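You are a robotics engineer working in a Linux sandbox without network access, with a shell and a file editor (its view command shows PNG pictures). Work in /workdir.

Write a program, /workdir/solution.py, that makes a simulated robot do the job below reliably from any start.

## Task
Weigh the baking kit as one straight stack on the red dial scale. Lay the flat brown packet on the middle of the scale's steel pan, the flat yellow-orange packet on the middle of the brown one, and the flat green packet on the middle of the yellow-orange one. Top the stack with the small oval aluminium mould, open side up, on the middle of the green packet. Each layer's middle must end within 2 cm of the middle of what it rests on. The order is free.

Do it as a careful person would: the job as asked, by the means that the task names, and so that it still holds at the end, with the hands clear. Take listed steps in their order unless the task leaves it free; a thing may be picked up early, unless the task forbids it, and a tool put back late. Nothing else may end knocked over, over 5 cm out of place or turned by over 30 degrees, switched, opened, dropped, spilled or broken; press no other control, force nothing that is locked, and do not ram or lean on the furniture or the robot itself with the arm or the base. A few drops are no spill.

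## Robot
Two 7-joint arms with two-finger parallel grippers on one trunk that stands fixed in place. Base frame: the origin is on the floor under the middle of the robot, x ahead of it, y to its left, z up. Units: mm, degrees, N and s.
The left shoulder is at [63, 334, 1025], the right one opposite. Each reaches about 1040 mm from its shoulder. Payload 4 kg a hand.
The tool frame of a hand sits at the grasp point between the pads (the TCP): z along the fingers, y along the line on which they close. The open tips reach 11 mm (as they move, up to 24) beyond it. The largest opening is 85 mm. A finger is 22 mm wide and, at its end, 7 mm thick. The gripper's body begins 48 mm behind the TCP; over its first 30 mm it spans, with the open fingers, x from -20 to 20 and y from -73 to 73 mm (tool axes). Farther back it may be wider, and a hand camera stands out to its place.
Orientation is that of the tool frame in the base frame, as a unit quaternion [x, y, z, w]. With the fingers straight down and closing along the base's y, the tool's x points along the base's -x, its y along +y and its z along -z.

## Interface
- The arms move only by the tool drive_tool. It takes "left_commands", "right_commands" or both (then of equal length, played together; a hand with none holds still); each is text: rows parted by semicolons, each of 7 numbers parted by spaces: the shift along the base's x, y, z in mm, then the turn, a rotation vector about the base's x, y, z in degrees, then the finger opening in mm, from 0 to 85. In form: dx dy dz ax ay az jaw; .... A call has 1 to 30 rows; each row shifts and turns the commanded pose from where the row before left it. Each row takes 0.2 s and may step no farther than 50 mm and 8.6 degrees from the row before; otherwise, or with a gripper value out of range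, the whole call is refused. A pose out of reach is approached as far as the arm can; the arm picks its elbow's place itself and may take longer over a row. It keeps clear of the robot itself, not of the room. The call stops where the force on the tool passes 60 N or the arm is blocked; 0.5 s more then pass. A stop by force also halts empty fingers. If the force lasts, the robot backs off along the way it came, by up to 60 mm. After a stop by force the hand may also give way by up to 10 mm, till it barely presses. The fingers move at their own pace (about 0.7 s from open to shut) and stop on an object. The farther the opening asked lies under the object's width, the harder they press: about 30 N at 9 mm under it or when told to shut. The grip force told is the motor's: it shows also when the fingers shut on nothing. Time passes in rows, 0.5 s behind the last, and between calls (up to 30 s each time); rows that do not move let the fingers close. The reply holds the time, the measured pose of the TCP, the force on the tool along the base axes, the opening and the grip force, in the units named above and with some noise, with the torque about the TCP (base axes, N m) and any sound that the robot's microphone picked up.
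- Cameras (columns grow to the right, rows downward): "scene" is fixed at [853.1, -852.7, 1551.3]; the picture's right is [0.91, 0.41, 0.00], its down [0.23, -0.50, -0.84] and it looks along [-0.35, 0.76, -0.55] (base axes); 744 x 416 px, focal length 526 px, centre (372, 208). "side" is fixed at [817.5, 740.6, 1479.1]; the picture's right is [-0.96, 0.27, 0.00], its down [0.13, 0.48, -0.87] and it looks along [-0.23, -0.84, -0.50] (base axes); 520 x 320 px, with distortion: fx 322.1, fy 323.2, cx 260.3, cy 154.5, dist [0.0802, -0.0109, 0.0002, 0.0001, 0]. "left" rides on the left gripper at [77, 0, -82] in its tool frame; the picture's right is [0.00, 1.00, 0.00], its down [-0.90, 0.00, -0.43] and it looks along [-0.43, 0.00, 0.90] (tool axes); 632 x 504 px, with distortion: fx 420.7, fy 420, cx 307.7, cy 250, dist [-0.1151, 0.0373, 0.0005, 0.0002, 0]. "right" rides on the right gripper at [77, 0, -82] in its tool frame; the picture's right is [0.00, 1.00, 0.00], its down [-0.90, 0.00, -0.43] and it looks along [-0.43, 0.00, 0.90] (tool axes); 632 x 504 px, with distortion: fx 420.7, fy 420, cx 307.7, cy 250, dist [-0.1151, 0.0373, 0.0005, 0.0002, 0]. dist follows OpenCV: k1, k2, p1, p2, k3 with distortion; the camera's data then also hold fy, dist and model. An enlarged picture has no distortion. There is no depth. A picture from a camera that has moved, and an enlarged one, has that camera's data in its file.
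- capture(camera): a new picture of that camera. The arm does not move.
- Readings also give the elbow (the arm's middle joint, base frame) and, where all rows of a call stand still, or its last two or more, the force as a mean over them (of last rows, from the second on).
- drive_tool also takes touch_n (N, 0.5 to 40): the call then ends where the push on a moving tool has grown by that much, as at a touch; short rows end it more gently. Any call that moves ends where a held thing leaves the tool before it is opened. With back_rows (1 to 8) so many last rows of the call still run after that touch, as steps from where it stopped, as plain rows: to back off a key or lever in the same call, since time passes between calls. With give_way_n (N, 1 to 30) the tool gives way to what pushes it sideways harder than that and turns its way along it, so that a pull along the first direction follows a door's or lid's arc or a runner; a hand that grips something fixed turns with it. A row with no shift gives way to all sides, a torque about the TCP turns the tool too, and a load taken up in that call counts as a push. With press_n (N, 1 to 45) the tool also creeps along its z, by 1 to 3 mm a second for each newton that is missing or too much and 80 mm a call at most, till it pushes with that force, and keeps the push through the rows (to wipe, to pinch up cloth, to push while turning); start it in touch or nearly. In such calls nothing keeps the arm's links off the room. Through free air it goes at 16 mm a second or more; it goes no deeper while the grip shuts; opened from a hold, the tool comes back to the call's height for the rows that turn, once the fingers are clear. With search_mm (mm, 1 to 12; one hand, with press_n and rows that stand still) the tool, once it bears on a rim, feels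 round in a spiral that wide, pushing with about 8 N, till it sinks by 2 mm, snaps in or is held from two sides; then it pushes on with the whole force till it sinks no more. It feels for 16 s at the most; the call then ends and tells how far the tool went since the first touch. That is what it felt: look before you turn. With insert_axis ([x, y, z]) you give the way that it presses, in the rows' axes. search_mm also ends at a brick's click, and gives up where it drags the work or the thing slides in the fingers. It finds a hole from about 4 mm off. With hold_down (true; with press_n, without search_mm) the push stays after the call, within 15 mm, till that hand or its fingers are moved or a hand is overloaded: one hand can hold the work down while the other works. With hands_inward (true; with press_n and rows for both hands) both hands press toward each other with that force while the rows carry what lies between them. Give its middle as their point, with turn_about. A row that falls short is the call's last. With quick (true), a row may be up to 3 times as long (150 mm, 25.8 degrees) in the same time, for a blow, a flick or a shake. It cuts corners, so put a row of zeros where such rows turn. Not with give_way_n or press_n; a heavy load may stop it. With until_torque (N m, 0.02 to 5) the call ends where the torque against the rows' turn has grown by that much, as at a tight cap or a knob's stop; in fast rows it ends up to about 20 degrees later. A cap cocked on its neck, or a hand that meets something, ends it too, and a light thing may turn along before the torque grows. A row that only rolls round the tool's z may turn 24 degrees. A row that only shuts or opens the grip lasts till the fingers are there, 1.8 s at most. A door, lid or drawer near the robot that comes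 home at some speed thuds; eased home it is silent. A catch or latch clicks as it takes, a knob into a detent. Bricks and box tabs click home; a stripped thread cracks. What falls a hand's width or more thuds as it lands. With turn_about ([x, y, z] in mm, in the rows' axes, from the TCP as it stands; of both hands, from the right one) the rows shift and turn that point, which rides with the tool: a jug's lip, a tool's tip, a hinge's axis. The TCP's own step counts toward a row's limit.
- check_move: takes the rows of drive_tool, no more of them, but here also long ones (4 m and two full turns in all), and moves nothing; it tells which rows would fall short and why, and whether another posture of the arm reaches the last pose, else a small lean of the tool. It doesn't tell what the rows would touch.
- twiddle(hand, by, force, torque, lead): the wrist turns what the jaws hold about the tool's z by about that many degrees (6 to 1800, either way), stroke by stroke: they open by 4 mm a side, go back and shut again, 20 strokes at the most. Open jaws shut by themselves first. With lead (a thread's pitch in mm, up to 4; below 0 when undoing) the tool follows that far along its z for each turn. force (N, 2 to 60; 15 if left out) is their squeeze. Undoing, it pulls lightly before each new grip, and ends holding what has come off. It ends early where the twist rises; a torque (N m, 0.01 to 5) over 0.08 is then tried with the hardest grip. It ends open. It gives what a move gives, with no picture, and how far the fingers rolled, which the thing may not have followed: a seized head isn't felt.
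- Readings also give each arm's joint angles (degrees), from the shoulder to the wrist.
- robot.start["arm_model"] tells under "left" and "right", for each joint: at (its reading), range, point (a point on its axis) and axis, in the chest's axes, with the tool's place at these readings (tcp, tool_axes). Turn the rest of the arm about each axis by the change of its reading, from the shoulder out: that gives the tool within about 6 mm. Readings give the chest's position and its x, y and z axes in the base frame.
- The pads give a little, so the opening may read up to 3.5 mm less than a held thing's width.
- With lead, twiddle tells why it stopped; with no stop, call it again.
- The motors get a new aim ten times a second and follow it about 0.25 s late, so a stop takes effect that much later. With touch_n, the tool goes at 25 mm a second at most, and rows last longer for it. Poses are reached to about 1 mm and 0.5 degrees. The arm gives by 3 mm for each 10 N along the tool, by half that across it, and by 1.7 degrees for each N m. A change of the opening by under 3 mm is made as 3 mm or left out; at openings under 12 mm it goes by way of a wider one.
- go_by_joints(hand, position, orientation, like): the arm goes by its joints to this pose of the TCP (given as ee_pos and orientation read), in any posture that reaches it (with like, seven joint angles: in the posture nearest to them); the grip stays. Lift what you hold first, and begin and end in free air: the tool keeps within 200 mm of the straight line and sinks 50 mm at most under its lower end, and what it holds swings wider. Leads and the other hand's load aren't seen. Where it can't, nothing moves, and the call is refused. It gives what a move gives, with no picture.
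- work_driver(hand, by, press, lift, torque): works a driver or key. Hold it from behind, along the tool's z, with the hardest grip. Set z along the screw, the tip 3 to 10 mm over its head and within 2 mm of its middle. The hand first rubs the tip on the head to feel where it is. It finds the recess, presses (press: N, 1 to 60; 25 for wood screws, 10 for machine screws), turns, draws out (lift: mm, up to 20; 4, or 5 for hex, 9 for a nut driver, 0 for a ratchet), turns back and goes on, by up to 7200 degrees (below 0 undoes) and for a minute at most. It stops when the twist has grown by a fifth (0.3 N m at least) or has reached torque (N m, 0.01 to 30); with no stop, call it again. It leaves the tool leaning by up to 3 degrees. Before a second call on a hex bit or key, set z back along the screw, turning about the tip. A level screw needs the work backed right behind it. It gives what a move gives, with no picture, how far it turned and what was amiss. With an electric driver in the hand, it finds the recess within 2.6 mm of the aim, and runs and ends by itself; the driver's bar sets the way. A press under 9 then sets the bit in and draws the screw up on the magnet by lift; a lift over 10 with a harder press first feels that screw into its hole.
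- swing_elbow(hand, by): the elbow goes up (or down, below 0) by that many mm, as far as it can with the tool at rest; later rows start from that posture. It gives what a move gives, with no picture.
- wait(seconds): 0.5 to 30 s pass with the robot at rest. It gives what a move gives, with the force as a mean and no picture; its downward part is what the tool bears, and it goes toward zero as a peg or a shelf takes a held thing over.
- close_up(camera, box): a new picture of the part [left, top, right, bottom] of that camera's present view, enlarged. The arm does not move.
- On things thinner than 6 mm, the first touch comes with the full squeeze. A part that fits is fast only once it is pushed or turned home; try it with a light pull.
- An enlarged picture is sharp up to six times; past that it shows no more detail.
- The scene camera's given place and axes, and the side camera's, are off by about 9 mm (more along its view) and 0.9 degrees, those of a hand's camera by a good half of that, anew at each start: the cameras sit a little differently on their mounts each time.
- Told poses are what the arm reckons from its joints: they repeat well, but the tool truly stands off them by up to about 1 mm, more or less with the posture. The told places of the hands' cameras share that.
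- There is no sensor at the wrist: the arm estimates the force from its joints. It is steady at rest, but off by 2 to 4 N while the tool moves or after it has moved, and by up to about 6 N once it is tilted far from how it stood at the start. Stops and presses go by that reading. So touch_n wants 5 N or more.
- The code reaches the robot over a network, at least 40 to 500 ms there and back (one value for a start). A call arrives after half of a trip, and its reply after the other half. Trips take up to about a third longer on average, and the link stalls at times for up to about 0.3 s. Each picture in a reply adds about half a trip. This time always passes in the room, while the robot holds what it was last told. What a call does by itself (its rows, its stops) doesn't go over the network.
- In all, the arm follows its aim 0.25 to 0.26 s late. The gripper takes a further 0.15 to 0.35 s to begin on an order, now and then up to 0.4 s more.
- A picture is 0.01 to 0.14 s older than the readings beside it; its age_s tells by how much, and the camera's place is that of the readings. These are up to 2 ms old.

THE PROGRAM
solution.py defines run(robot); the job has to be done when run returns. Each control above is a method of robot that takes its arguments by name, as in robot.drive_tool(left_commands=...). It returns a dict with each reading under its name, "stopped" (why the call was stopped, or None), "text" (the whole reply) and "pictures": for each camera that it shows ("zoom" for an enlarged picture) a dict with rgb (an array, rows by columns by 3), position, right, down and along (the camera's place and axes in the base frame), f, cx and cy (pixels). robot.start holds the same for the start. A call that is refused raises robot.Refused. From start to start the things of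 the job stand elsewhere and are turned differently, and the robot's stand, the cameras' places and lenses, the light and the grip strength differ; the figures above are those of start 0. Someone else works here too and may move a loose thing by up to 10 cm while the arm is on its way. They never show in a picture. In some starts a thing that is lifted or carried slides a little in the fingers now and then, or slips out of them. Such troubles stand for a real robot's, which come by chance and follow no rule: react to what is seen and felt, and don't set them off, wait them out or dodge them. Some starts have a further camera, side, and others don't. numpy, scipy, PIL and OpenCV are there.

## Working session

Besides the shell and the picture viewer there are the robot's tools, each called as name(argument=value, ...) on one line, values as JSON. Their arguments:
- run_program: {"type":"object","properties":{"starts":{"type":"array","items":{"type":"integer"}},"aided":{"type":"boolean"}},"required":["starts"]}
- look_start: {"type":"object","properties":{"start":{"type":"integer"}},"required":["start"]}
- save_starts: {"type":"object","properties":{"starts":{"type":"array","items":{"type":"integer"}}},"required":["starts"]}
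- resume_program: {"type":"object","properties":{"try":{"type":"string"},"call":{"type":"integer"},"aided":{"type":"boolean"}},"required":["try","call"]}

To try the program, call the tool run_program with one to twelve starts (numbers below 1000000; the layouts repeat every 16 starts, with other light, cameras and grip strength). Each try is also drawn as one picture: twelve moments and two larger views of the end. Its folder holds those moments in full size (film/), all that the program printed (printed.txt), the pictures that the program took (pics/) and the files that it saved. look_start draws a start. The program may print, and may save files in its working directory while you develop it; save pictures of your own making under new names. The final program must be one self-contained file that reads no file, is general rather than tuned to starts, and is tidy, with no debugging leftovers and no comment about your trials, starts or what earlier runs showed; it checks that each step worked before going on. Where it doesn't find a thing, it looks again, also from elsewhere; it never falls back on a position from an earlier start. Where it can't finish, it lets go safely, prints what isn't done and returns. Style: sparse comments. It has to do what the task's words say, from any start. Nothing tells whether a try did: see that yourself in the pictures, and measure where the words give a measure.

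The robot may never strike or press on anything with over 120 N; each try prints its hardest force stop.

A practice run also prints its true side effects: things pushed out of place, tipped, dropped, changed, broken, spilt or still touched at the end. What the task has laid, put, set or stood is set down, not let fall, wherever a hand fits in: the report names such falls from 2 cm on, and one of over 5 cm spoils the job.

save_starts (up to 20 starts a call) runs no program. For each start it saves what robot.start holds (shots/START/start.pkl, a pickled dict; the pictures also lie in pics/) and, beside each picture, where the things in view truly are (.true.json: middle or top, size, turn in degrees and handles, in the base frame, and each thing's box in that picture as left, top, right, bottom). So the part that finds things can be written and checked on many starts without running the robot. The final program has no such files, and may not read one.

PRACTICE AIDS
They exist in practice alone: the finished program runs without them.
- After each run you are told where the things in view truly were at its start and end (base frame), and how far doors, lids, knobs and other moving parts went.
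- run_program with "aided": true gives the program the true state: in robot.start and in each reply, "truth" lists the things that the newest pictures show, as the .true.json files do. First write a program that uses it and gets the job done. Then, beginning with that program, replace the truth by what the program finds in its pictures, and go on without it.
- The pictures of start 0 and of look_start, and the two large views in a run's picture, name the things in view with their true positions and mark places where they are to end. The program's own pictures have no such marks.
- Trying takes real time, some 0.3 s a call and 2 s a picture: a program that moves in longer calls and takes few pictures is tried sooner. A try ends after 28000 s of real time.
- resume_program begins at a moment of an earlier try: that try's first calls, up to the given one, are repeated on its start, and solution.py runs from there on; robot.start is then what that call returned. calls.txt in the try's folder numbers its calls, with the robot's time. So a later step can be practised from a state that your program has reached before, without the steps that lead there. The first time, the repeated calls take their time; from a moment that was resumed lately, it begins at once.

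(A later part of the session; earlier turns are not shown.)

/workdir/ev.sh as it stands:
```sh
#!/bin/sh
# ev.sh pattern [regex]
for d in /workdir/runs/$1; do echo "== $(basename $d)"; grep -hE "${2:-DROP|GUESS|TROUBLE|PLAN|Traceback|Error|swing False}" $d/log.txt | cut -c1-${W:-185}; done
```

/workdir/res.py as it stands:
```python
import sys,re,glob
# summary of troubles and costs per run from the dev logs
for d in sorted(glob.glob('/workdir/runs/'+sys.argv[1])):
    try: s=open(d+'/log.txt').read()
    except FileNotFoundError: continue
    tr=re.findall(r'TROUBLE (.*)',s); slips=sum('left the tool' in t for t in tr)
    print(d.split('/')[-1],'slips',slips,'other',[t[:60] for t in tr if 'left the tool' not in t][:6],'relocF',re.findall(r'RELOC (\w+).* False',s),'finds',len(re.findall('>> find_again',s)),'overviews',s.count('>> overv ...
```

run_program(starts=[80,81,82,85,90,95], aided=true)

```text
start 80: the program ran to its end; ended at 321 s after 213 calls; force stops 0; side effects: none; picture: runs/024_start80/film.png
truly, at the start (base frame, mm): cornstarch packet middle [514.0, -395.0, 886.0], turned 0.0 degrees; dial scale pan top [810.0, -250.0, 1080.0], turned -90.0 degrees; muscovado packet middle [652.0, -139.0, 886.0], turned 0.0 degrees; pandan packet middle [588.0, -32.0, 886.0], turned 0.0 degrees; llanera mould middle [801.0, 230.0, 916.0], turned 0.0 degrees
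truly, at the end (base frame, mm): cornstarch packet middle [810.0, -250.0, 1086.0], turned 90.0 degrees; dial scale pan top [810.0, -250.0, 1079.0], turned -90.0 degrees; muscovado packet middle [810.0, -250.0, 1098.0], turned -90.0 degrees; pandan packet middle [810.0, -251.0, 1110.0], turned -90.0 degrees; llanera mould middle [809.0, -252.0, 1135.0], turned -179.0 degrees; scale pan middle [810.0, -250.0, 1079.0], slid to 1.2 (shut -3.0, open 24.0); ribbed canister middle [736.0, 710.0, 1004.0], turned 0.0 degrees; dial scale middle [808.0, -250.0, 962.0], turned -90.0 degrees; turf mat middle [811.0, 480.0, 886.0], turned 0.0 degrees; ribbed canister middle [841.0, 710.0, 1004.0], turned 0.0 degrees; wooden kitchen sign middle [957.0, 515.0, 1083.0], turned -10.0 degrees
truly, parts that move: scale pan slides from -3 (shut) to 24 (open) mm: -0 at the start, -0 to 4.2 on the way, 1.2 at the end
Trouble: dropped
Trouble: dropped
Done: the packets and the mould are stacked on the scale.

start 81: the program ran to its end; ended at 477 s after 237 calls; force stops 0; side effects: none; picture: runs/024_start81/film.png
truly, at the start (base frame, mm): cornstarch packet middle [628.0, -191.0, 886.0], turned 0.0 degrees; dial scale pan top [810.0, -200.0, 1080.0], turned -90.0 degrees; muscovado packet middle [542.0, -146.0, 886.0], turned 0.0 degrees; pandan packet middle [740.0, 70.0, 886.0], turned 0.0 degrees; llanera mould middle [740.0, 374.0, 916.0], turned 0.0 degrees
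truly, at the end (base frame, mm): cornstarch packet middle [811.0, -200.0, 1086.0], turned 90.0 degrees; dial scale pan top [810.0, -200.0, 1079.0], turned -90.0 degrees; muscovado packet middle [811.0, -199.0, 1098.0], turned -91.0 degrees; pandan packet middle [810.0, -194.0, 1110.0], turned -94.0 degrees; llanera mould middle [809.0, -197.0, 1135.0], turned -4.0 degrees; rattan basket middle [740.0, 374.0, 933.0], turned -6.0 degrees; scale pan middle [810.0, -200.0, 1079.0], slid to 1.2 (shut -3.0, open 24.0); turf mat middle [750.0, 624.0, 886.0], turned 0.0 degrees; wooden kitchen sign middle [896.0, 659.0, 1083.0], turned -10.0 degrees; dial scale middle [807.0, -200.0, 962.0], turned -90.0 degrees
truly, parts that move: scale pan slides from -3 (shut) to 24 (open) mm: -0 at the start, -0 to 4 on the way, 1.2 at the end
Trouble: the right hand did not get there: stopped in row 2 (right hand): the held thing left the tool; the commanded pose is now 
Trouble: the left hand did not get there: stopped in row 17 (left hand): the held thing left the tool; the commanded pose is now t
Trouble: dropped
Done: the packets and the mould are stacked on the scale.

start 82: the program ran to its end; ended at 790 s after 473 calls; force stops 0; side effects: llanera mould was dropped, not set down; pandan packet was dropped, not set down; picture: runs/024_start82/film.png
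truly, at the start (base frame, mm): cornstarch packet middle [662.0, -149.0, 886.0], turned 0.0 degrees; dial scale pan top [810.0, -250.0, 1080.0], turned -90.0 degrees; muscovado packet middle [504.0, -124.0, 886.0], turned 0.0 degrees; pandan packet middle [539.0, 96.0, 886.0], turned 0.0 degrees; llanera mould middle [740.0, 357.0, 916.0], turned 0.0 degrees
truly, at the end (base frame, mm): cornstarch packet middle [811.0, -249.0, 1086.0], turned -89.0 degrees; dial scale pan top [810.0, -250.0, 1079.0], turned -90.0 degrees; muscovado packet middle [811.0, -249.0, 1099.0], turned 91.0 degrees; pandan packet middle [810.0, -248.0, 1111.0], turned -89.0 degrees; llanera mould middle [465.0, -109.0, 18.0], turned -90.0 degrees; scale pan middle [810.0, -250.0, 1080.0], slid to 0.7 (shut -3.0, open 24.0); rattan basket middle [740.0, 357.0, 933.0], turned -6.0 degrees; wooden kitchen sign middle [896.0, 642.0, 1083.0], turned -10.0 degrees; turf mat middle [750.0, 607.0, 886.0], turned 0.0 degrees; dial scale middle [808.0, -250.0, 962.0], turned -90.0 degrees; ribbed canister middle [675.0, 837.0, 1004.0], turned 0.0 degrees
truly, parts that move: scale pan slides from -3 (shut) to 24 (open) mm: -0 at the start, -0 to 4.2 on the way, 0.7 at the end
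Trouble: something is in the way at the brown packet
Trouble: the right hand did not get there: stopped in row 19 (right hand): the held thing left the tool; the commanded pose is now
Trouble: dropped
Trouble: the right hand did not get there: stopped in row 7 (right hand): the held thing left the tool; the commanded pose is now 
Giving up: the mould is not to be seen
Not done. Not seen in place on the scale: mould

start 85: the program ran to its end; ended at 824 s after 403 calls; force stops 0; side effects: llanera mould was dropped, not set down; pandan packet was dropped, not set down; picture: runs/024_start85/film.png
truly, at the start (base frame, mm): cornstarch packet middle [644.0, -299.0, 886.0], turned 0.0 degrees; dial scale pan top [810.0, -300.0, 1080.0], turned -90.0 degrees; muscovado packet middle [519.0, -343.0, 886.0], turned 0.0 degrees; pandan packet middle [686.0, -96.0, 886.0], turned 0.0 degrees; llanera mould middle [771.0, 180.0, 916.0], turned 0.0 degrees; scale pan middle [810.0, -300.0, 1081.0], slid to -0.0 (shut -3.0, open 24.0); rattan basket middle [771.0, 180.0, 933.0], turned -6.0 degrees
truly, at the end (base frame, mm): cornstarch packet middle [810.0, -300.0, 1086.0], turned -91.0 degrees; dial scale pan top [810.0, -299.0, 1079.0], turned -91.0 degrees; muscovado packet middle [811.0, -301.0, 1098.0], turned 88.0 degrees; pandan packet middle [812.0, -300.0, 1110.0], turned -93.0 degrees; llanera mould middle [810.0, -300.0, 1135.0], turned -2.0 degrees; scale pan middle [810.0, -299.0, 1079.0], slid to 1.2 (shut -3.0, open 24.0); ribbed canister middle [706.0, 660.0, 1004.0], turned 0.0 degrees; ribbed canister middle [811.0, 660.0, 1004.0], turned 0.0 degrees; dial scale middle [807.0, -299.0, 962.0], turned -91.0 degrees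; wooden kitchen sign middle [927.0, 465.0, 1083.0], turned -10.0 degrees; turf mat middle [781.0, 430.0, 886.0], turned 0.0 degrees
truly, parts that move: scale pan slides from -3 (shut) to 24 (open) mm: -0 at the start, -0 to 4.7 on the way, 1.2 at the end
Trouble: the right hand did not get there: stopped in row 4 (right hand): the held thing left the tool; the commanded pose is now 
Trouble: dropped
Trouble: dropped
Trouble: the right hand did not get there: stopped in row 6 (right hand): the held thing left the tool; the commanded pose is now 
Done: the packets and the mould are stacked on the scale.

start 90: the program ran to its end; ended at 711 s after 417 calls; force stops 0; side effects: none; picture: runs/024_start90/film.png
truly, at the start (base frame, mm): cornstarch packet middle [772.0, -206.0, 886.0], turned 0.0 degrees; dial scale pan top [810.0, -50.0, 1080.0], turned -90.0 degrees; muscovado packet middle [560.0, 61.0, 886.0], turned 0.0 degrees; pandan packet middle [698.0, 215.0, 886.0], turned 0.0 degrees; llanera mould middle [694.0, 430.0, 916.0], turned 0.0 degrees
truly, at the end (base frame, mm): cornstarch packet middle [812.0, -50.0, 1086.0], turned -90.0 degrees; dial scale pan top [810.0, -50.0, 1079.0], turned -90.0 degrees; muscovado packet middle [814.0, -51.0, 1098.0], turned -91.0 degrees; pandan packet middle [815.0, -53.0, 1110.0], turned -91.0 degrees; llanera mould middle [814.0, -53.0, 1135.0], turned 0.0 degrees; rattan basket middle [694.0, 430.0, 933.0], turned -6.0 degrees; wooden kitchen sign middle [850.0, 715.0, 1083.0], turned -10.0 degrees; turf mat middle [704.0, 680.0, 886.0], turned 0.0 degrees
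truly, parts that move: scale pan slides from -3 (shut) to 24 (open) mm: -0 at the start, -0 to 4.5 on the way, 1.2 at the end
Trouble: the right hand did not get there: stopped in row 24 (right hand): the held thing left the tool; the commanded pose is now
Trouble: the right hand did not get there: stopped in row 4 (right hand): the held thing left the tool; the commanded pose is now 
Trouble: dropped
Trouble: the right hand did not get there: stopped in row 6 (right hand): the held thing left the tool; the commanded pose is now 
Done: the packets and the mould are stacked on the scale.

start 95: the program ran to its end; ended at 413 s after 280 calls; force stops 0; side effects: muscovado packet was dropped, not set down; llanera mould was dropped, not set down; picture: runs/024_start95/film.png
truly, at the start (base frame, mm): cornstarch packet middle [537.0, -248.0, 886.0], turned 0.0 degrees; dial scale pan top [810.0, -300.0, 1080.0], turned -90.0 degrees; muscovado packet middle [615.0, -251.0, 886.0], turned 0.0 degrees; pandan packet middle [665.0, 36.0, 886.0], turned 0.0 degrees; llanera mould middle [740.0, 305.0, 916.0], turned 0.0 degrees
truly, at the end (base frame, mm): cornstarch packet middle [809.0, -301.0, 1086.0], turned -89.0 degrees; dial scale pan top [810.0, -300.0, 1079.0], turned -90.0 degrees; muscovado packet middle [808.0, -301.0, 1098.0], turned 91.0 degrees; pandan packet middle [810.0, -300.0, 1110.0], turned -90.0 degrees; llanera mould middle [808.0, -300.0, 1135.0], turned 0.0 degrees; scale pan middle [810.0, -300.0, 1079.0], slid to 1.2 (shut -3.0, open 24.0); dial scale middle [808.0, -300.0, 962.0], turned -90.0 degrees; wooden kitchen sign middle [896.0, 590.0, 1083.0], turned -10.0 degrees; turf mat middle [750.0, 555.0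, 886.0], turned 0.0 degrees; rattan basket middle [740.0, 305.0, 933.0], turned -6.0 degrees; ribbed canister middle [675.0, 785.0, 1004.0], turned 0.0 degrees; ribbed canister middle [780.0, 785.0, 1004.0], turned 0.0 degrees
truly, parts that move: scale pan slides from -3 (shut) to 24 (open) mm: -0 at the start, -0 to 4.5 on the way, 1.2 at the end
Trouble: dropped
Trouble: dropped
Trouble: dropped
Trouble: dropped
Done: the packets and the mould are stacked on the scale.
```

```bash
cd /workdir; python3 res.py '024*'; W=175 ./ev.sh '024_start82' 'DROP|GUESS|TROUBLE|PLAN|Traceback' | tail -n 22; W=150 ./ev.sh '024_start[89][0159]' 'DROP|GUESS' | cut -c1-120
```

```text
024_start80 slips 0 other ['dropped', 'dropped'] relocF [] finds 2 overviews 0 plans bs bs ys gs ms ms ms  
024_start81 slips 2 other ['dropped'] relocF ['brown'] finds 4 overviews 0 plans bs bs ys gd gs ms ms ms ms  
024_start82 slips 4 other ['something is in the way at the brown packet', 'dropped', 'dropped', 'dropped', 'dropped'] relocF [] finds 9 overviews 1 plans bs bd bs bd bs bs ys ys ys gs gs gs ms ms  
024_start85 slips 3 other ['dropped', 'dropped', 'dropped', 'the right hand did not get there: out of reach'] relocF [] finds 6 overviews 1 plans bs bs ys ys gd gs gs gs ms mr ms  
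024_start90 slips 3 other ['dropped', 'dropped', 'dropped', 'dropped'] relocF [] finds 7 overviews 1 plans bd bs bs bs bs ys ys ys gd gs gs ms ms  
024_start95 slips 0 other ['dropped', 'dropped', 'dropped', 'dropped'] relocF [] finds 4 overviews 0 plans bs bs bs bs ys ys gs gs ms ms ms  
[229] PLAN ('green packet', True) stack right c1 [539.5  89.6 903.8  90.   42.   -0. ] 74.0 55.0 None
[240] TROUBLE the right hand did not get there: stopped in row 5 (right hand): the held thing left the tool; the commanded pose is now the measured one
[255] GUESS 4 views ['green packet [559.6  48.3 879.5] yaw -100.2 lean 0.4 s1.74 ERR [ 1.6 -1.7 -0.5] yaw -0.2 truetilt 0'] [1.74, 1.74, 1.74, 1.74, 1.73]
[255] PLAN ('green packet', True) stack right c1 [558.4  42.  903.4  79.8  42.   -0. ] 74.0 55.0 None
[269] DROP green packet short by 90
[271] TROUBLE dropped
[286] GUESS 4 views ['green packet [ 693.8 -256.1  879.7] yaw -6.6 lean 0.6 s1.64 ERR [ 0.8 -1.  -0.3] yaw 0.4 truetilt 180'] [1.64, 1.64, 1.64, 1.63, 1.63]
[286] PLAN ('green packet', True) stack right c21 [ 687.4 -255.3  903.9   -6.6   42.    -0. ] 74.0 55.0 None
[311] PLAN ('mould', True) shift left c82 [731.7 315.4 936.2  -1.1  35.   13.7] 36.0 7.5 (array([794. , -36. , 880.3]), -45.00000000000001)
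[324] TROUBLE the left hand did not get there: stopped in row 22 (left hand): the held thing left the tool; the commanded pose is now the measured one
[339] GUESS 4 views ['mould [794.  -23.3 880.7] yaw 124.1 lean 1.3 s1.36 ERR [-0.3 -0.1  1.2] yaw -0.9 truetilt 0'] [1.36, 1.36, 1.36, 1.36, 1.36, 0.23, 0.2, 0.11]
[339] PLAN ('mould', True) stack right c16 [753.1 -37.2 917.4 -55.9  42.   13.7] 36.0 7.5 None
[355] DROP mould short by 67
[357] TROUBLE dropped
[372] GUESS 4 views ['mould [ 471.  -204.4  958.7] yaw 32.8 lean 114.8 s0.49 ERR [ 22.8 -95.9 933. ] yaw -57.2 truetilt 0'] [0.49, 0.48, 0.48, 0.48, 0.4, 0.3, 0.23, 0.23]
[381] GUESS 3 views ['mould [436.2 -85.5 921. ] yaw 91.1 lean 92.4 s0.56 ERR [-10.4  23.7 902.2] yaw 1.1 truetilt 0'] [0.56, 0.55, 0.54, 0.53, 0.52]
[409] GUESS 8 views ['mould [990.6  97.4 943.7] yaw 4.8 lean 142.8 s0.85 ERR [536.8 206.7 911. ] yaw -85.2 truetilt 0'] [0.85, 0.81, 0.81, 0.62, 0.61, 0.5, 0.49, 0.49]
[421] GUESS 4 views ['mould [1016.1   89.   937.3] yaw 162.4 lean 171.5 s0.76 ERR [548.7 199.4 901. ] yaw 72.4 truetilt 0'] [0.76, 0.7, 0.62, 0.61, 0.61]
[435] GUESS 4 views ['mould [957.4  86.4 941. ] yaw 95.4 lean 96.6 s0.85 ERR [510.3 191.4 920.9] yaw 5.4 truetilt 0'] [0.85, 0.85, 0.75, 0.75, 0.74, 0.72, 0.69, 0.67]
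[447] GUESS 4 views ['mould [1009.6   81.5  934.1] yaw -145.7 lean 126.8 s0.90 ERR [532.4 198.9 905. ] yaw -55.7 truetilt 0'] [0.9, 0.8, 0.79, 0.69, 0.66, 0.65, 0.64, 0.6]
[459] GUESS 4 views ['mould [1007.9  114.1  928.6] yaw 49.4 lean 69.2 s0.80 ERR [532.4 209.3 917.2] yaw -40.6 truetilt 0'] [0.8, 0.62, 0.62, 0.54, 0.53, 0.45, 0.41, 0.41]
[471] GUESS 4 views ['mould [ 696.5 -238.5  914.3] yaw -96.4 lean 76.8 s0.52 ERR [ 248.9 -133.9  900.5] yaw -6.4 truetilt 0'] [0.52, 0.49, 0.48, 0.43, 0.42, 0.41, 0.41, 0.4]
== 024_start80
[41] DROP brown packet short by 28
[58] GUESS 4 views ['brown packet [ 782.9 -252.5 1079.8] yaw -2.0 lean 0.2 s1.76 ERR [ 0.9 -0.5 -1.2] yaw -0.0 truetilt 
[169] DROP mould short by 43
[186] GUESS 4 views ['mould [ 650.4 -311.6  883.7] yaw 77.6 lean 5.4 s1.16 ERR [-0.7 -1.1  4.2] yaw -2.4 truetilt 0'] [1
== 024_start81
[40] GUESS 3 views ['brown packet [ 620.6 -281.4  881.2] yaw -90.7 lean 0.4 s1.74 ERR [-0.4  1.6  1.2] yaw 0.3 truetilt 
[132] GUESS 4 views ['green packet [ 810.  -193.7 1105.6] yaw 177.3 lean 0.4 s1.68 ERR [0.  2.3 0.6] yaw 0.3 truetilt 0'
[160] GUESS 4 views ['mould [752.5 117.2 879.6] yaw -44.8 lean 0.8 s1.37 ERR [-0.8  0.3  0.1] yaw 0.2 truetilt 0'] [1.37
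[193] DROP mould short by 28
[210] GUESS 4 views ['mould [ 784.  -190.7 1116.7] yaw -3.2 lean 0.4 s1.30 ERR [-0.2  1.3  0.2] yaw -0.2 truetilt 0'] [1
== 024_start85
[56] GUESS 4 views ['brown packet [ 685.1 -249.4  881.8] yaw 25.7 lean 1.0 s1.72 ERR [-1.   1.5  1.8] yaw -0.3 truetilt 
[95] DROP yellow packet short by 21
[112] GUESS 4 views ['yellow packet [ 787.6 -299.3 1094.9] yaw -179.7 lean 0.4 s1.60 ERR [-0.4  0.7  1.9] yaw 0.3 trueti
[161] DROP green packet short by 70
[178] GUESS 4 views ['green packet [ 603.7 -129.3  882. ] yaw -107.5 lean 1.2 s1.67 ERR [-1.3  1.6  2. ] yaw -0.5 trueti
[198] GUESS 3 views ['green packet [ 601.7 -131.7  882.6] yaw -110.9 lean 0.6 s1.68'] [1.68, 1.67, 1.66, 1.66, 1.66]
[238] DROP mould short by 46
[255] GUESS 4 views ['mould [ 435.1 -385.6  922.4] yaw -89.6 lean 95.5 s0.75 ERR [-295.5   23.5    1.7] yaw -66.6 trueti
[266] GUESS 3 views ['mould [ 483.  -203.7  946.7] yaw -86.3 lean 87.7 s0.55 ERR [-284.5  204.7   28.5] yaw -63.3 trueti
[294] GUESS 8 views ['mould [434.2  70.6 932.1] yaw 91.5 lean 88.3 s0.67 ERR [-296.3  479.9   13.7] yaw -65.5 truetilt 7
[305] GUESS 3 views ['mould [ 435.  -111.8  929.6] yaw 88.8 lean 92.8 s0.56 ERR [-295.6  297.1    9.7] yaw -68.2 truetil
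[316] GUESS 3 views ['mould [406.6 315.5 953.4] yaw -102.4 lean 76.0 s0.62 ERR [-324.4  724.4   38.9] yaw -79.4 truetilt
[325] GUESS 3 views ['mould [ 436.7 -258.1  922.9] yaw 89.0 lean 97.8 s0.58 ERR [-294.   150.9    1.4] yaw -68.0 truetil
[337] GUESS 4 views ['mould [ 805.5 -251.7 1105.9] yaw -0.1 lean 78.7 s0.41 ERR [ 56.8 175.4 190.5] yaw 22.9 truetilt 75
[350] GUESS 3 views ['mould [ 754.9 -389.9  915.7] yaw 157.5 lean 73.9 s1.28 ERR [-0.2  2.4  1.9] yaw 0.5 truetilt 75'] 
[373] GUESS 3 views ['mould [ 585.2 -453.   883. ] yaw 101.2 lean 2.3 s1.22 ERR [-1.4  1.6  3.5] yaw 0.2 truetilt 0'] [1
== 024_start90
[64] GUESS 4 views ['brown packet [660.1 -11.9 883.3] yaw -174.6 lean 0.5 s1.72 ERR [-1.   1.   3.3] yaw -0.6 truetilt 0
[90] GUESS 4 views ['brown packet [660.8 -10.8 882.4] yaw -175.9 lean 0.9 s1.74 ERR [-0.3  1.1  2.4] yaw 0.1 truetilt 0'
[104] DROP brown packet short by 96
[121] GUESS 4 views ['brown packet [680.8 -14.2 882.8] yaw 51.9 lean 0.6 s1.74 ERR [-0.2  0.7  2.8] yaw -0.1 truetilt 18
[173] GUESS 4 views ['yellow packet [585.2  46.8 882.6] yaw -113.1 lean 1.5 s1.66 ERR [-0.7  1.7  2.6] yaw -0.1 truetilt
[187] DROP yellow packet short by 48
[204] GUESS 4 views ['yellow packet [ 767.   -49.3 1096. ] yaw 179.2 lean 1.2 s1.56 ERR [-0.8  0.7  2. ] yaw 0.2 truetil
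[257] DROP green packet short by 54
[274] GUESS 4 views [] []
[286] GUESS 4 views [] []
[315] GUESS 8 views ['green packet [ 744.7  -50.2 1107.7] yaw -179.6 lean 15.9 s1.25 ERR [-1.5  0.7  8.5] yaw 0.4 trueti
[327] GUESS 4 views ['green packet [ 746.8  -55.5 1105.1] yaw -179.4 lean 11.4 s1.68 ERR [ 0.7 -3.4  6. ] yaw 0.6 trueti
[371] DROP mould short by 37
[388] GUESS 4 views ['mould [ 779.   -56.4 1122. ] yaw -3.0 lean 2.3 s1.28 ERR [ 1.6 -2.8  5.4] yaw 2.0 truetilt 0'] [1.
== 024_start95
[47] DROP brown packet short by 20
[64] GUESS 4 views ['brown packet [ 789.4 -300.6 1078.5] yaw -179.4 lean 0.8 s1.73 ERR [-0.5 -0.6 -2.5] yaw -0.4 truetil
[102] DROP yellow packet short by 95
[119] GUESS 4 views ['yellow packet [ 670.4 -295.6  878.4] yaw -153.5 lean 0.5 s1.66 ERR [-0.6  0.4 -1.6] yaw -0.5 truet
[158] DROP green packet short by 31
[175] GUESS 4 views ['green packet [ 776.6 -301.5 1102.4] yaw 0.5 lean 0.7 s1.71 ERR [-0.4 -0.5 -2.6] yaw -0.5 truetilt 
[236] DROP mould short by 74
[253] GUESS 4 views ['mould [ 649.8 -217.2  877.8] yaw 20.7 lean 0.4 s1.33 ERR [-0.2 -0.3 -1.7] yaw -0.3 truetilt 0'] [1
```

```bash
cd /workdir && cat mk.sh && wc -l src/*.py && cat src/a_head.py src/b_cam.py
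```

```text
#!/bin/sh
cd /workdir
case "$1" in
final) cat src/[a-e]_*.py > solution.py;;
drop) cat src/[a-e]_*.py src/z_dev.py src/y_drop.py > solution.py;;
pan) cat src/[a-e]_*.py src/z_dev.py src/y_pan.py > solution.py;;
resume) (cat src/[a-e]_*.py src/z_dev.py src/y_resume.py; echo "STACKED, K, AT = $2") > solution.py;;
*) cat src/[a-e]_*.py src/z_dev.py > solution.py;;
esac
python3 -m py_compile solution.py
  193 src/a_head.py
  160 src/b_cam.py
  319 src/c_see.py
  380 src/d_plan.py
  540 src/e_job.py
   15 src/x_exp.py
   72 src/y_collect.py
   53 src/y_drop.py
   29 src/y_pan.py
   14 src/y_resume.py
   75 src/z_dev.py
 1850 total
"""Stack three packets and the oval mould on the pan of the dial scale."""
import contextlib
import copy
import heapq
import itertools
import math
from dataclasses import dataclass, replace

import cv2
import numpy as np
from scipy.optimize import least_squares
from scipy.spatial.transform import Rotation

HANDS = ('right', 'left')
SIDE = {'right': -1, 'left': 1}
PACKETS = ('brown packet', 'yellow packet', 'green packet')
MOULD = 'mould'
LAYERS = PACKETS + (MOULD,)

# Sizes of the things, in mm and degrees.
PACKET_WIDTH, PACKET_HEIGHT = 55.0, 12.4
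MOULD_RIM, MOULD_BASE, MOULD_HEIGHT = (65.8, 45.5), (54.0, 36.5), 37.0
SCALE_HALF, PAN_HALF, PAN_FLOOR, PAN_RIM = (75.0, 83.0, 95.0), (84.4, 99.6), 200.0, 215.0
BASKET_HALF, BASKET_RIM, BASKET_FLOOR = (184.0, 112.0), 70.0, 18.0
WORK_AREA = ((400, 1020), (-750, 750))

# The arm: shoulder to elbow, elbow to wrist, wrist to TCP.
UPPER_ARM, FOREARM, TOOL = 420.8, 314.3, 309.5
SHOULDER = np.array([63.0, 334.0, 0.0])
READY_JOINTS = [0, 20, 0, 90, 0, 50, 0]


class Trouble(Exception):
    """A step did not work; the job looks again and tries anew."""


class Lost(Exception):
    """A thing is nowhere to be seen; the job cannot go on."""


# ---------------------------------------------------------------- geometry

def wrap(angle, period=360.0):
    return (angle + period / 2) % period - period / 2


def direction(angle):
    return np.array([math.cos(math.radians(angle)), math.sin(math.radians(angle)), 0.0])


def spin(axis, angle):
    return Rotation.from_euler(axis, angle, degrees=True).as_matrix()


def turned(rotation_vector):
    return Rotation.from_rotvec(rotation_vector, degrees=True).as_matrix()


def axes_of(pose):
    """Tool axes of poses [x, y, z, heading, tilt, roll].

    The fingers lean by tilt from straight down toward heading, with the camera on top,
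    and the whole is rolled about the heading.
    """
    h, t, r = np.moveaxis(np.radians(np.asarray(pose, float)[..., 3:]), -1, 0)
    zero = np.zeros_like(h)
    ahead = np.stack([np.cos(h), np.sin(h), zero], -1)
    level = np.stack([-np.sin(h), np.cos(h), zero], -1)
    up = np.array([0, 0, 1.0]) * np.cos(r)[..., None] - level * np.sin(r)[..., None]
    x = ahead * np.cos(t)[..., None] + up * np.sin(t)[..., None]
    z = ahead * np.sin(t)[..., None] - up * np.cos(t)[..., None]
    return np.stack([x, np.cross(z, x), z], -1)


def tip_reach(opening):
    """How far the fingertips lie beyond the TCP; they advance as the jaws close."""
    return 11 + 57.15 * (np.sqrt(1 - (opening / 114.3 - 0.092) ** 2) - 0.758)


def tip_corner(opening, tilt):
    """How far the lowest corner of a tilted fingertip lies ahead of the TCP, and how far below it."""
    sin, cos, edge = math.sin(math.radians(tilt)), math.cos(math.radians(tilt)), 11 * np.sign(tilt)
    return tip_reach(opening) * sin - edge * cos, tip_reach(opening) * cos + edge * sin


def rounded_box(a, b, radius, count):
    t = np.radians(np.linspace(0, 90, 12))
    arc = np.c_[a - radius + radius * np.cos(t), b - radius + radius * np.sin(t)]
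    loop = np.vstack([arc, arc[::-1] * (-1, 1), -arc, arc[::-1] * (1, -1), arc[:1]])
    run = np.r_[0, np.cumsum(np.linalg.norm(np.diff(loop, axis=0), axis=1))]
    at = np.linspace(0, run[-1], count, endpoint=False)
    return np.c_[np.interp(at, run, loop[:, 0]), np.interp(at, run, loop[:, 1])]


def ellipse(a, b, count):
    t = np.linspace(0, 2 * np.pi, count, endpoint=False)
    return np.c_[a * np.cos(t), b * np.sin(t)]


def lifted(points, height):
    return np.c_[points, np.full(len(points), height)]


def hull_of(name):
    if name == MOULD:
        return np.vstack([lifted(ellipse(*MOULD_BASE, 24), 0), lifted(ellipse(*MOULD_RIM, 24), MOULD_HEIGHT)])
    return np.array(list(itertools.product((-41.5, 41.5), (-27.5, 27.5), (0, PACKET_HEIGHT))))


@dataclass
class Thing:
    """Where a thing is: the middle of its underside, and its axes."""
    name: str
    pos: np.ndarray
    axes: np.ndarray
    score: float = 1.0

    @property
    def yaw(self):
        return math.degrees(math.atan2(self.axes[1, 0], self.axes[0, 0]))

    @property
    def lean(self):
        return math.degrees(math.acos(np.clip(self.axes[2, 2], -1, 1)))

    @property
    def middle(self):
        return self.world((0, 0, hull_of(self.name)[:, 2].mean()))

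    @property
    def lowest(self):
        return self.world(hull_of(self.name))[:, 2].min()

    def world(self, points):
        return np.asarray(points, float) @ self.axes.T + self.pos

    def away(self, other):
        return float(np.linalg.norm(self.pos[:2] - other.pos[:2]))

    def spun(self, angle):
        return replace(self, axes=self.axes @ spin('z', angle))

    def ends_like(self, other):
        return self if self.axes[:, 0] @ other.axes[:, 0] > 0 else self.spun(180)


def flat(name, pos, yaw, score=1.0):
    return Thing(name, np.array(pos, float), spin('z', yaw), score)


def pose_of(pos, axes):
    x, y, z = np.moveaxis(axes, -1, 0)
    ahead = np.cross((0, 0, 1.0), y)
    heading = np.arctan2(ahead[..., 1], ahead[..., 0])
    tilt = np.arctan2((z * ahead).sum(-1), (x * ahead).sum(-1))
    roll = np.arcsin(np.clip(-y[..., 2], -1, 1))
    return np.concatenate([pos, np.degrees(np.stack([heading, tilt, roll], -1))], -1)


def in_tool(thing, pose):
    axes = axes_of(pose)
    return replace(thing, pos=(thing.pos - pose[:3]) @ axes, axes=axes.T @ thing.axes)


def in_room(held, pose):
    axes = axes_of(pose)
    return replace(held, pos=pose[:3] + axes @ held.pos, axes=axes @ held.axes)


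def placed(grips, thing):
    """The hand's poses for grips on a thing."""
    return pose_of(thing.world(grips['pos']), thing.axes @ grips['axes'])


def shifted(pose, offset):
    return pose + np.r_[offset, 0, 0, 0]


def raised(pose, height):
    return shifted(pose, (0, 0, height))


def backed(pose, distance, lengthwise=False):
    """Away from a pose: along the fingers, or else upward, leaning the way that they are rolled."""
    way = axes_of(pose * (1, 1, 1, 1, lengthwise, 1))[..., 2]
    return pose - distance * np.concatenate([way, 0 * way], -1)


def between(start, end, pace):
    """Poses along a straight move, at most pace mm and pace / 5 degrees apart."""
    change = end - start
    turn = math.hypot(abs(change[3]) + abs(change[5]), change[4])
    return np.linspace(start, end, 1 + max(1, math.ceil(max(np.linalg.norm(change[:3]), 5 * turn) / pace)))


# ---------------------------------------------------------------- cameras

GLOW = 20.0  # added to every colour value, so that grain in the dark makes no edges


class View:
    """A picture with its camera; hidden marks what the hand itself covers."""

    def __init__(self, picture, hand, opening=85.0, error=np.zeros(6), gains=np.ones(3)):
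        self.hand = hand
        self.rgb = np.ascontiguousarray(picture['rgb'], dtype=np.uint8)
        u, _, vt = np.linalg.svd(np.column_stack([picture[k] for k in ('right', 'down', 'along')]))
        self.told = np.array(picture['position'], float), u @ vt
        self.focal = np.array([picture['f'], picture.get('fy') or picture['f']], float)
        self.centre = np.array([picture['cx'], picture['cy']], float)
        self.dist = np.zeros(5) if picture.get('dist') is None else np.array(picture['dist'], float)
        self.hidden = np.zeros(self.rgb.shape[:2], np.uint8)
        self.hide_fingers(opening)
        self.correct(error, gains)

    def correct(self, error, gains):
        """Apply a shift and a turn in the camera's own axes to its told place, and gains to its colours."""
        pos, axes = self.told
        self.pos, self.axes = pos + axes @ error[:3], axes @ turned(error[3:])
        self.soft = cv2.GaussianBlur(self.rgb * np.float32(gains), (0, 0), 0.8) + GLOW
        self.tone = opponent(np.log(self.soft))

    def pixels(self, local):
        x, y = np.moveaxis(local[..., :2] / np.maximum(local[..., 2:], 1e-3), -1, 0)
        k1, k2, p1, p2, k3 = self.dist
        r2 = x * x + y * y
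        gain = 1 + np.minimum(r2, 1.5) * (k1 + np.minimum(r2, 1.5) * (k2 + np.minimum(r2, 1.5) * k3))
        bent = np.stack([x * gain + 2 * p1 * x * y + p2 * (r2 + 2 * x * x),
                         y * gain + p1 * (r2 + 2 * y * y) + 2 * p2 * x * y], -1)
        return np.clip(bent * self.focal + self.centre, -5000, 5000)

    def project(self, points):
        return self.pixels((np.asarray(points, float) - self.pos) @ self.axes)

    def local_rays(self, pixels):
        matrix = np.array([[self.focal[0], 0, self.centre[0]], [0, self.focal[1], self.centre[1]], [0, 0, 1]])
        xy = cv2.undistortPoints(np.asarray(pixels, float).reshape(-1, 1, 2), matrix, self.dist)
        rays = lifted(xy.reshape(-1, 2), 1.0)
        return rays / np.linalg.norm(rays, axis=1, keepdims=True)

    def shows(self, pixels, border=4):
        height, width = self.hidden.shape
        u, v = np.moveaxis(np.round(pixels).astype(int), -1, 0)
        inside = (u >= border) & (u < width - border) & (v >= border) & (v < height - border)
        return inside & (self.hidden[np.clip(v, 0, height - 1), np.clip(u, 0, width - 1)] == 0)

    def hide(self, pixels, margin=10):
        hull = cv2.convexHull(np.round(pixels).astype(np.int32))
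        cv2.fillConvexPoly(self.hidden, hull, 1)
        cv2.polylines(self.hidden, [hull], True, 1, 2 * margin)

    def without(self, thing):
        """This view less what lies within a thing's outline."""
        view = copy.copy(self)
        view.hidden = self.hidden.copy()
        view.hide(self.project(thing.world(SHAPES[thing.name].loop)))
        return view

    def hide_fingers(self, opening):
        mount = np.array([[0, 1, 0], [-0.902, 0, -0.432], [-0.432, 0, 0.902]])
        tip, half = tip_reach(opening), opening / 2
        parts = [((-12, 12), (half - 2, half + 12), (tip - 38, tip + 1)),
                 ((-17, 17), (half - 1, half + 32), (tip - 62, tip - 36))]
        for side, (xs, ys, zs) in itertools.product((-1, 1), parts):
            corners = np.array(list(itertools.product(xs, ys, zs))) * (1, side, 1)
            self.hide(self.pixels((corners - (77, 0, -82)) @ mount.T), 16)


def opponent(rgb):
    """Brightness and two colour channels."""
    red, green, blue = np.moveaxis(rgb, -1, 0)
    return np.stack([(red + green + blue) / 3, red - green, 0.7 * (green - blue)], -1)


def sample(image, pixels):
    where = np.asarray(pixels, np.float32)
    return cv2.remap(image, where[..., 0], where[..., 1], cv2.INTER_LINEAR, borderMode=cv2.BORDER_REPLICATE)


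def white_balance(views):
    """Gains that make the commonest colour, which is the counter's, a dark neutral grey."""
    small = [cv2.resize(view.rgb, None, fx=1 / 8, fy=1 / 8, interpolation=cv2.INTER_AREA) for view in views]
    colours = np.log(np.vstack(small).reshape(-1, 3) + 1.0)
    colours = colours[colours.max(1) < math.log(235)]
    chroma = colours[:, ::2] - colours[:, 1:2]
    counts, *edges = np.histogram2d(*chroma.T, bins=41, range=[(-0.82, 0.82)] * 2)
    peak = np.unravel_index(cv2.GaussianBlur(counts, (0, 0), 1.5).argmax(), counts.shape)
    grey = colours[np.linalg.norm(chroma - [edge[k] + 0.02 for edge, k in zip(edges, peak)], axis=1) < 0.15]
    light = grey.mean(1, keepdims=True)
    return 32 / np.exp(np.percentile(light, 35) + np.median(grey - light, 0))


def crossing(origin_a, ray_a, origin_b, ray_b):
    """Where pairs of rays come closest, and the angle by which they miss."""
    normal = np.cross(ray_a, ray_b)
    size = np.maximum((normal ** 2).sum(1), 1e-9)
    gap = origin_b - origin_a
    reach_a = (np.cross(gap, ray_b) * normal).sum(1) / size
    reach_b = (np.cross(gap, ray_a) * normal).sum(1) / size
    miss = (gap * normal).sum(1) / np.sqrt(size) / np.maximum(np.hypot(reach_a, reach_b), 1)
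    return origin_a + ray_a * reach_a[:, None], miss, np.minimum(reach_a, reach_b)


def calibrate(views):
    """Find a hand camera's mounting error from features that its views share, and their places."""
    sift, matcher = cv2.SIFT_create(2500, contrastThreshold=0.03), cv2.BFMatcher()
    features = []
    for view in views:
        grey = cv2.createCLAHE(2.0, (4, 4)).apply(cv2.cvtColor(view.rgb, cv2.COLOR_RGB2GRAY))
        features.append(sift.detectAndCompute(grey, 1 - view.hidden))
    index, rays = [], []
    for i, j in itertools.combinations(range(len(views)), 2):
        (keys_i, desc_i), (keys_j, desc_j) = features[i], features[j]
        if min(len(keys_i), len(keys_j)) < 2:
            continue
        good = [a for a, b in matcher.knnMatch(desc_i, desc_j, k=2) if a.distance < 0.78 * b.distance]
        good = sorted(good, key=lambda m: m.distance)[:200]
        if good:
            index += [(i, j)] * len(good)
            rays.append(np.stack([views[i].local_rays([keys_i[m.queryIdx].pt for m in good]),
                                  views[j].local_rays([keys_j[m.trainIdx].pt for m in good])], 1))
    if len(index) < 30:
        return np.zeros(6), np.zeros((0, 3))
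    index, rays = np.array(index), np.vstack(rays)
    told_pos, told_axes = (np.array([v.told[k] for v in views]) for k in (0, 1))
    spread = np.vstack([[3.5] * 3 + [0.35] * 3] + [[0.4] * 3 + [0.05] * 3] * len(views))

    def meet(x):
        errors = x.reshape(-1, 6) * spread
        errors = errors[0] + errors[1:]
        pos = told_pos + np.einsum('vij,vj->vi', told_axes, errors[:, :3])
        axes = told_axes @ turned(errors[:, 3:])
        world = np.einsum('nkij,nkj->nki', axes[index], rays)
        return crossing(pos[index[:, 0]], world[:, 0], pos[index[:, 1]], world[:, 1])

    x = np.zeros(spread.size)
    for gate, scale in ((0.035, 0.01), (0.012, 0.003), (0.004, 0.0012), (0.003, 0.001)):
        _, miss, reach = meet(x)
        keep = (abs(miss) < gate) & (reach > 120) & (reach < 1800)
        weight = keep / np.sqrt(1 + (miss / scale) ** 2) / 0.0015
        x = least_squares(lambda x: np.r_[meet(x)[1] * weight, x], x, max_nfev=8).x
    return x[:6] * spread[0], meet(x)[0][keep]


def counter_height(points):
    """The lowest level at working height on which many features lie."""
    heights = points[(points[:, 0] > 350) & (points[:, 2] > 500), 2]
    if len(heights) < 20:
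        return None
    levels = np.arange(heights.min(), heights.max() + 1)
    count = np.array([(abs(heights - z) < 4).sum() for z in levels])
    first = levels[np.argmax(count > 0.4 * count.max())]
    return float(np.median(heights[abs(heights - first - 3) < 7]))
```

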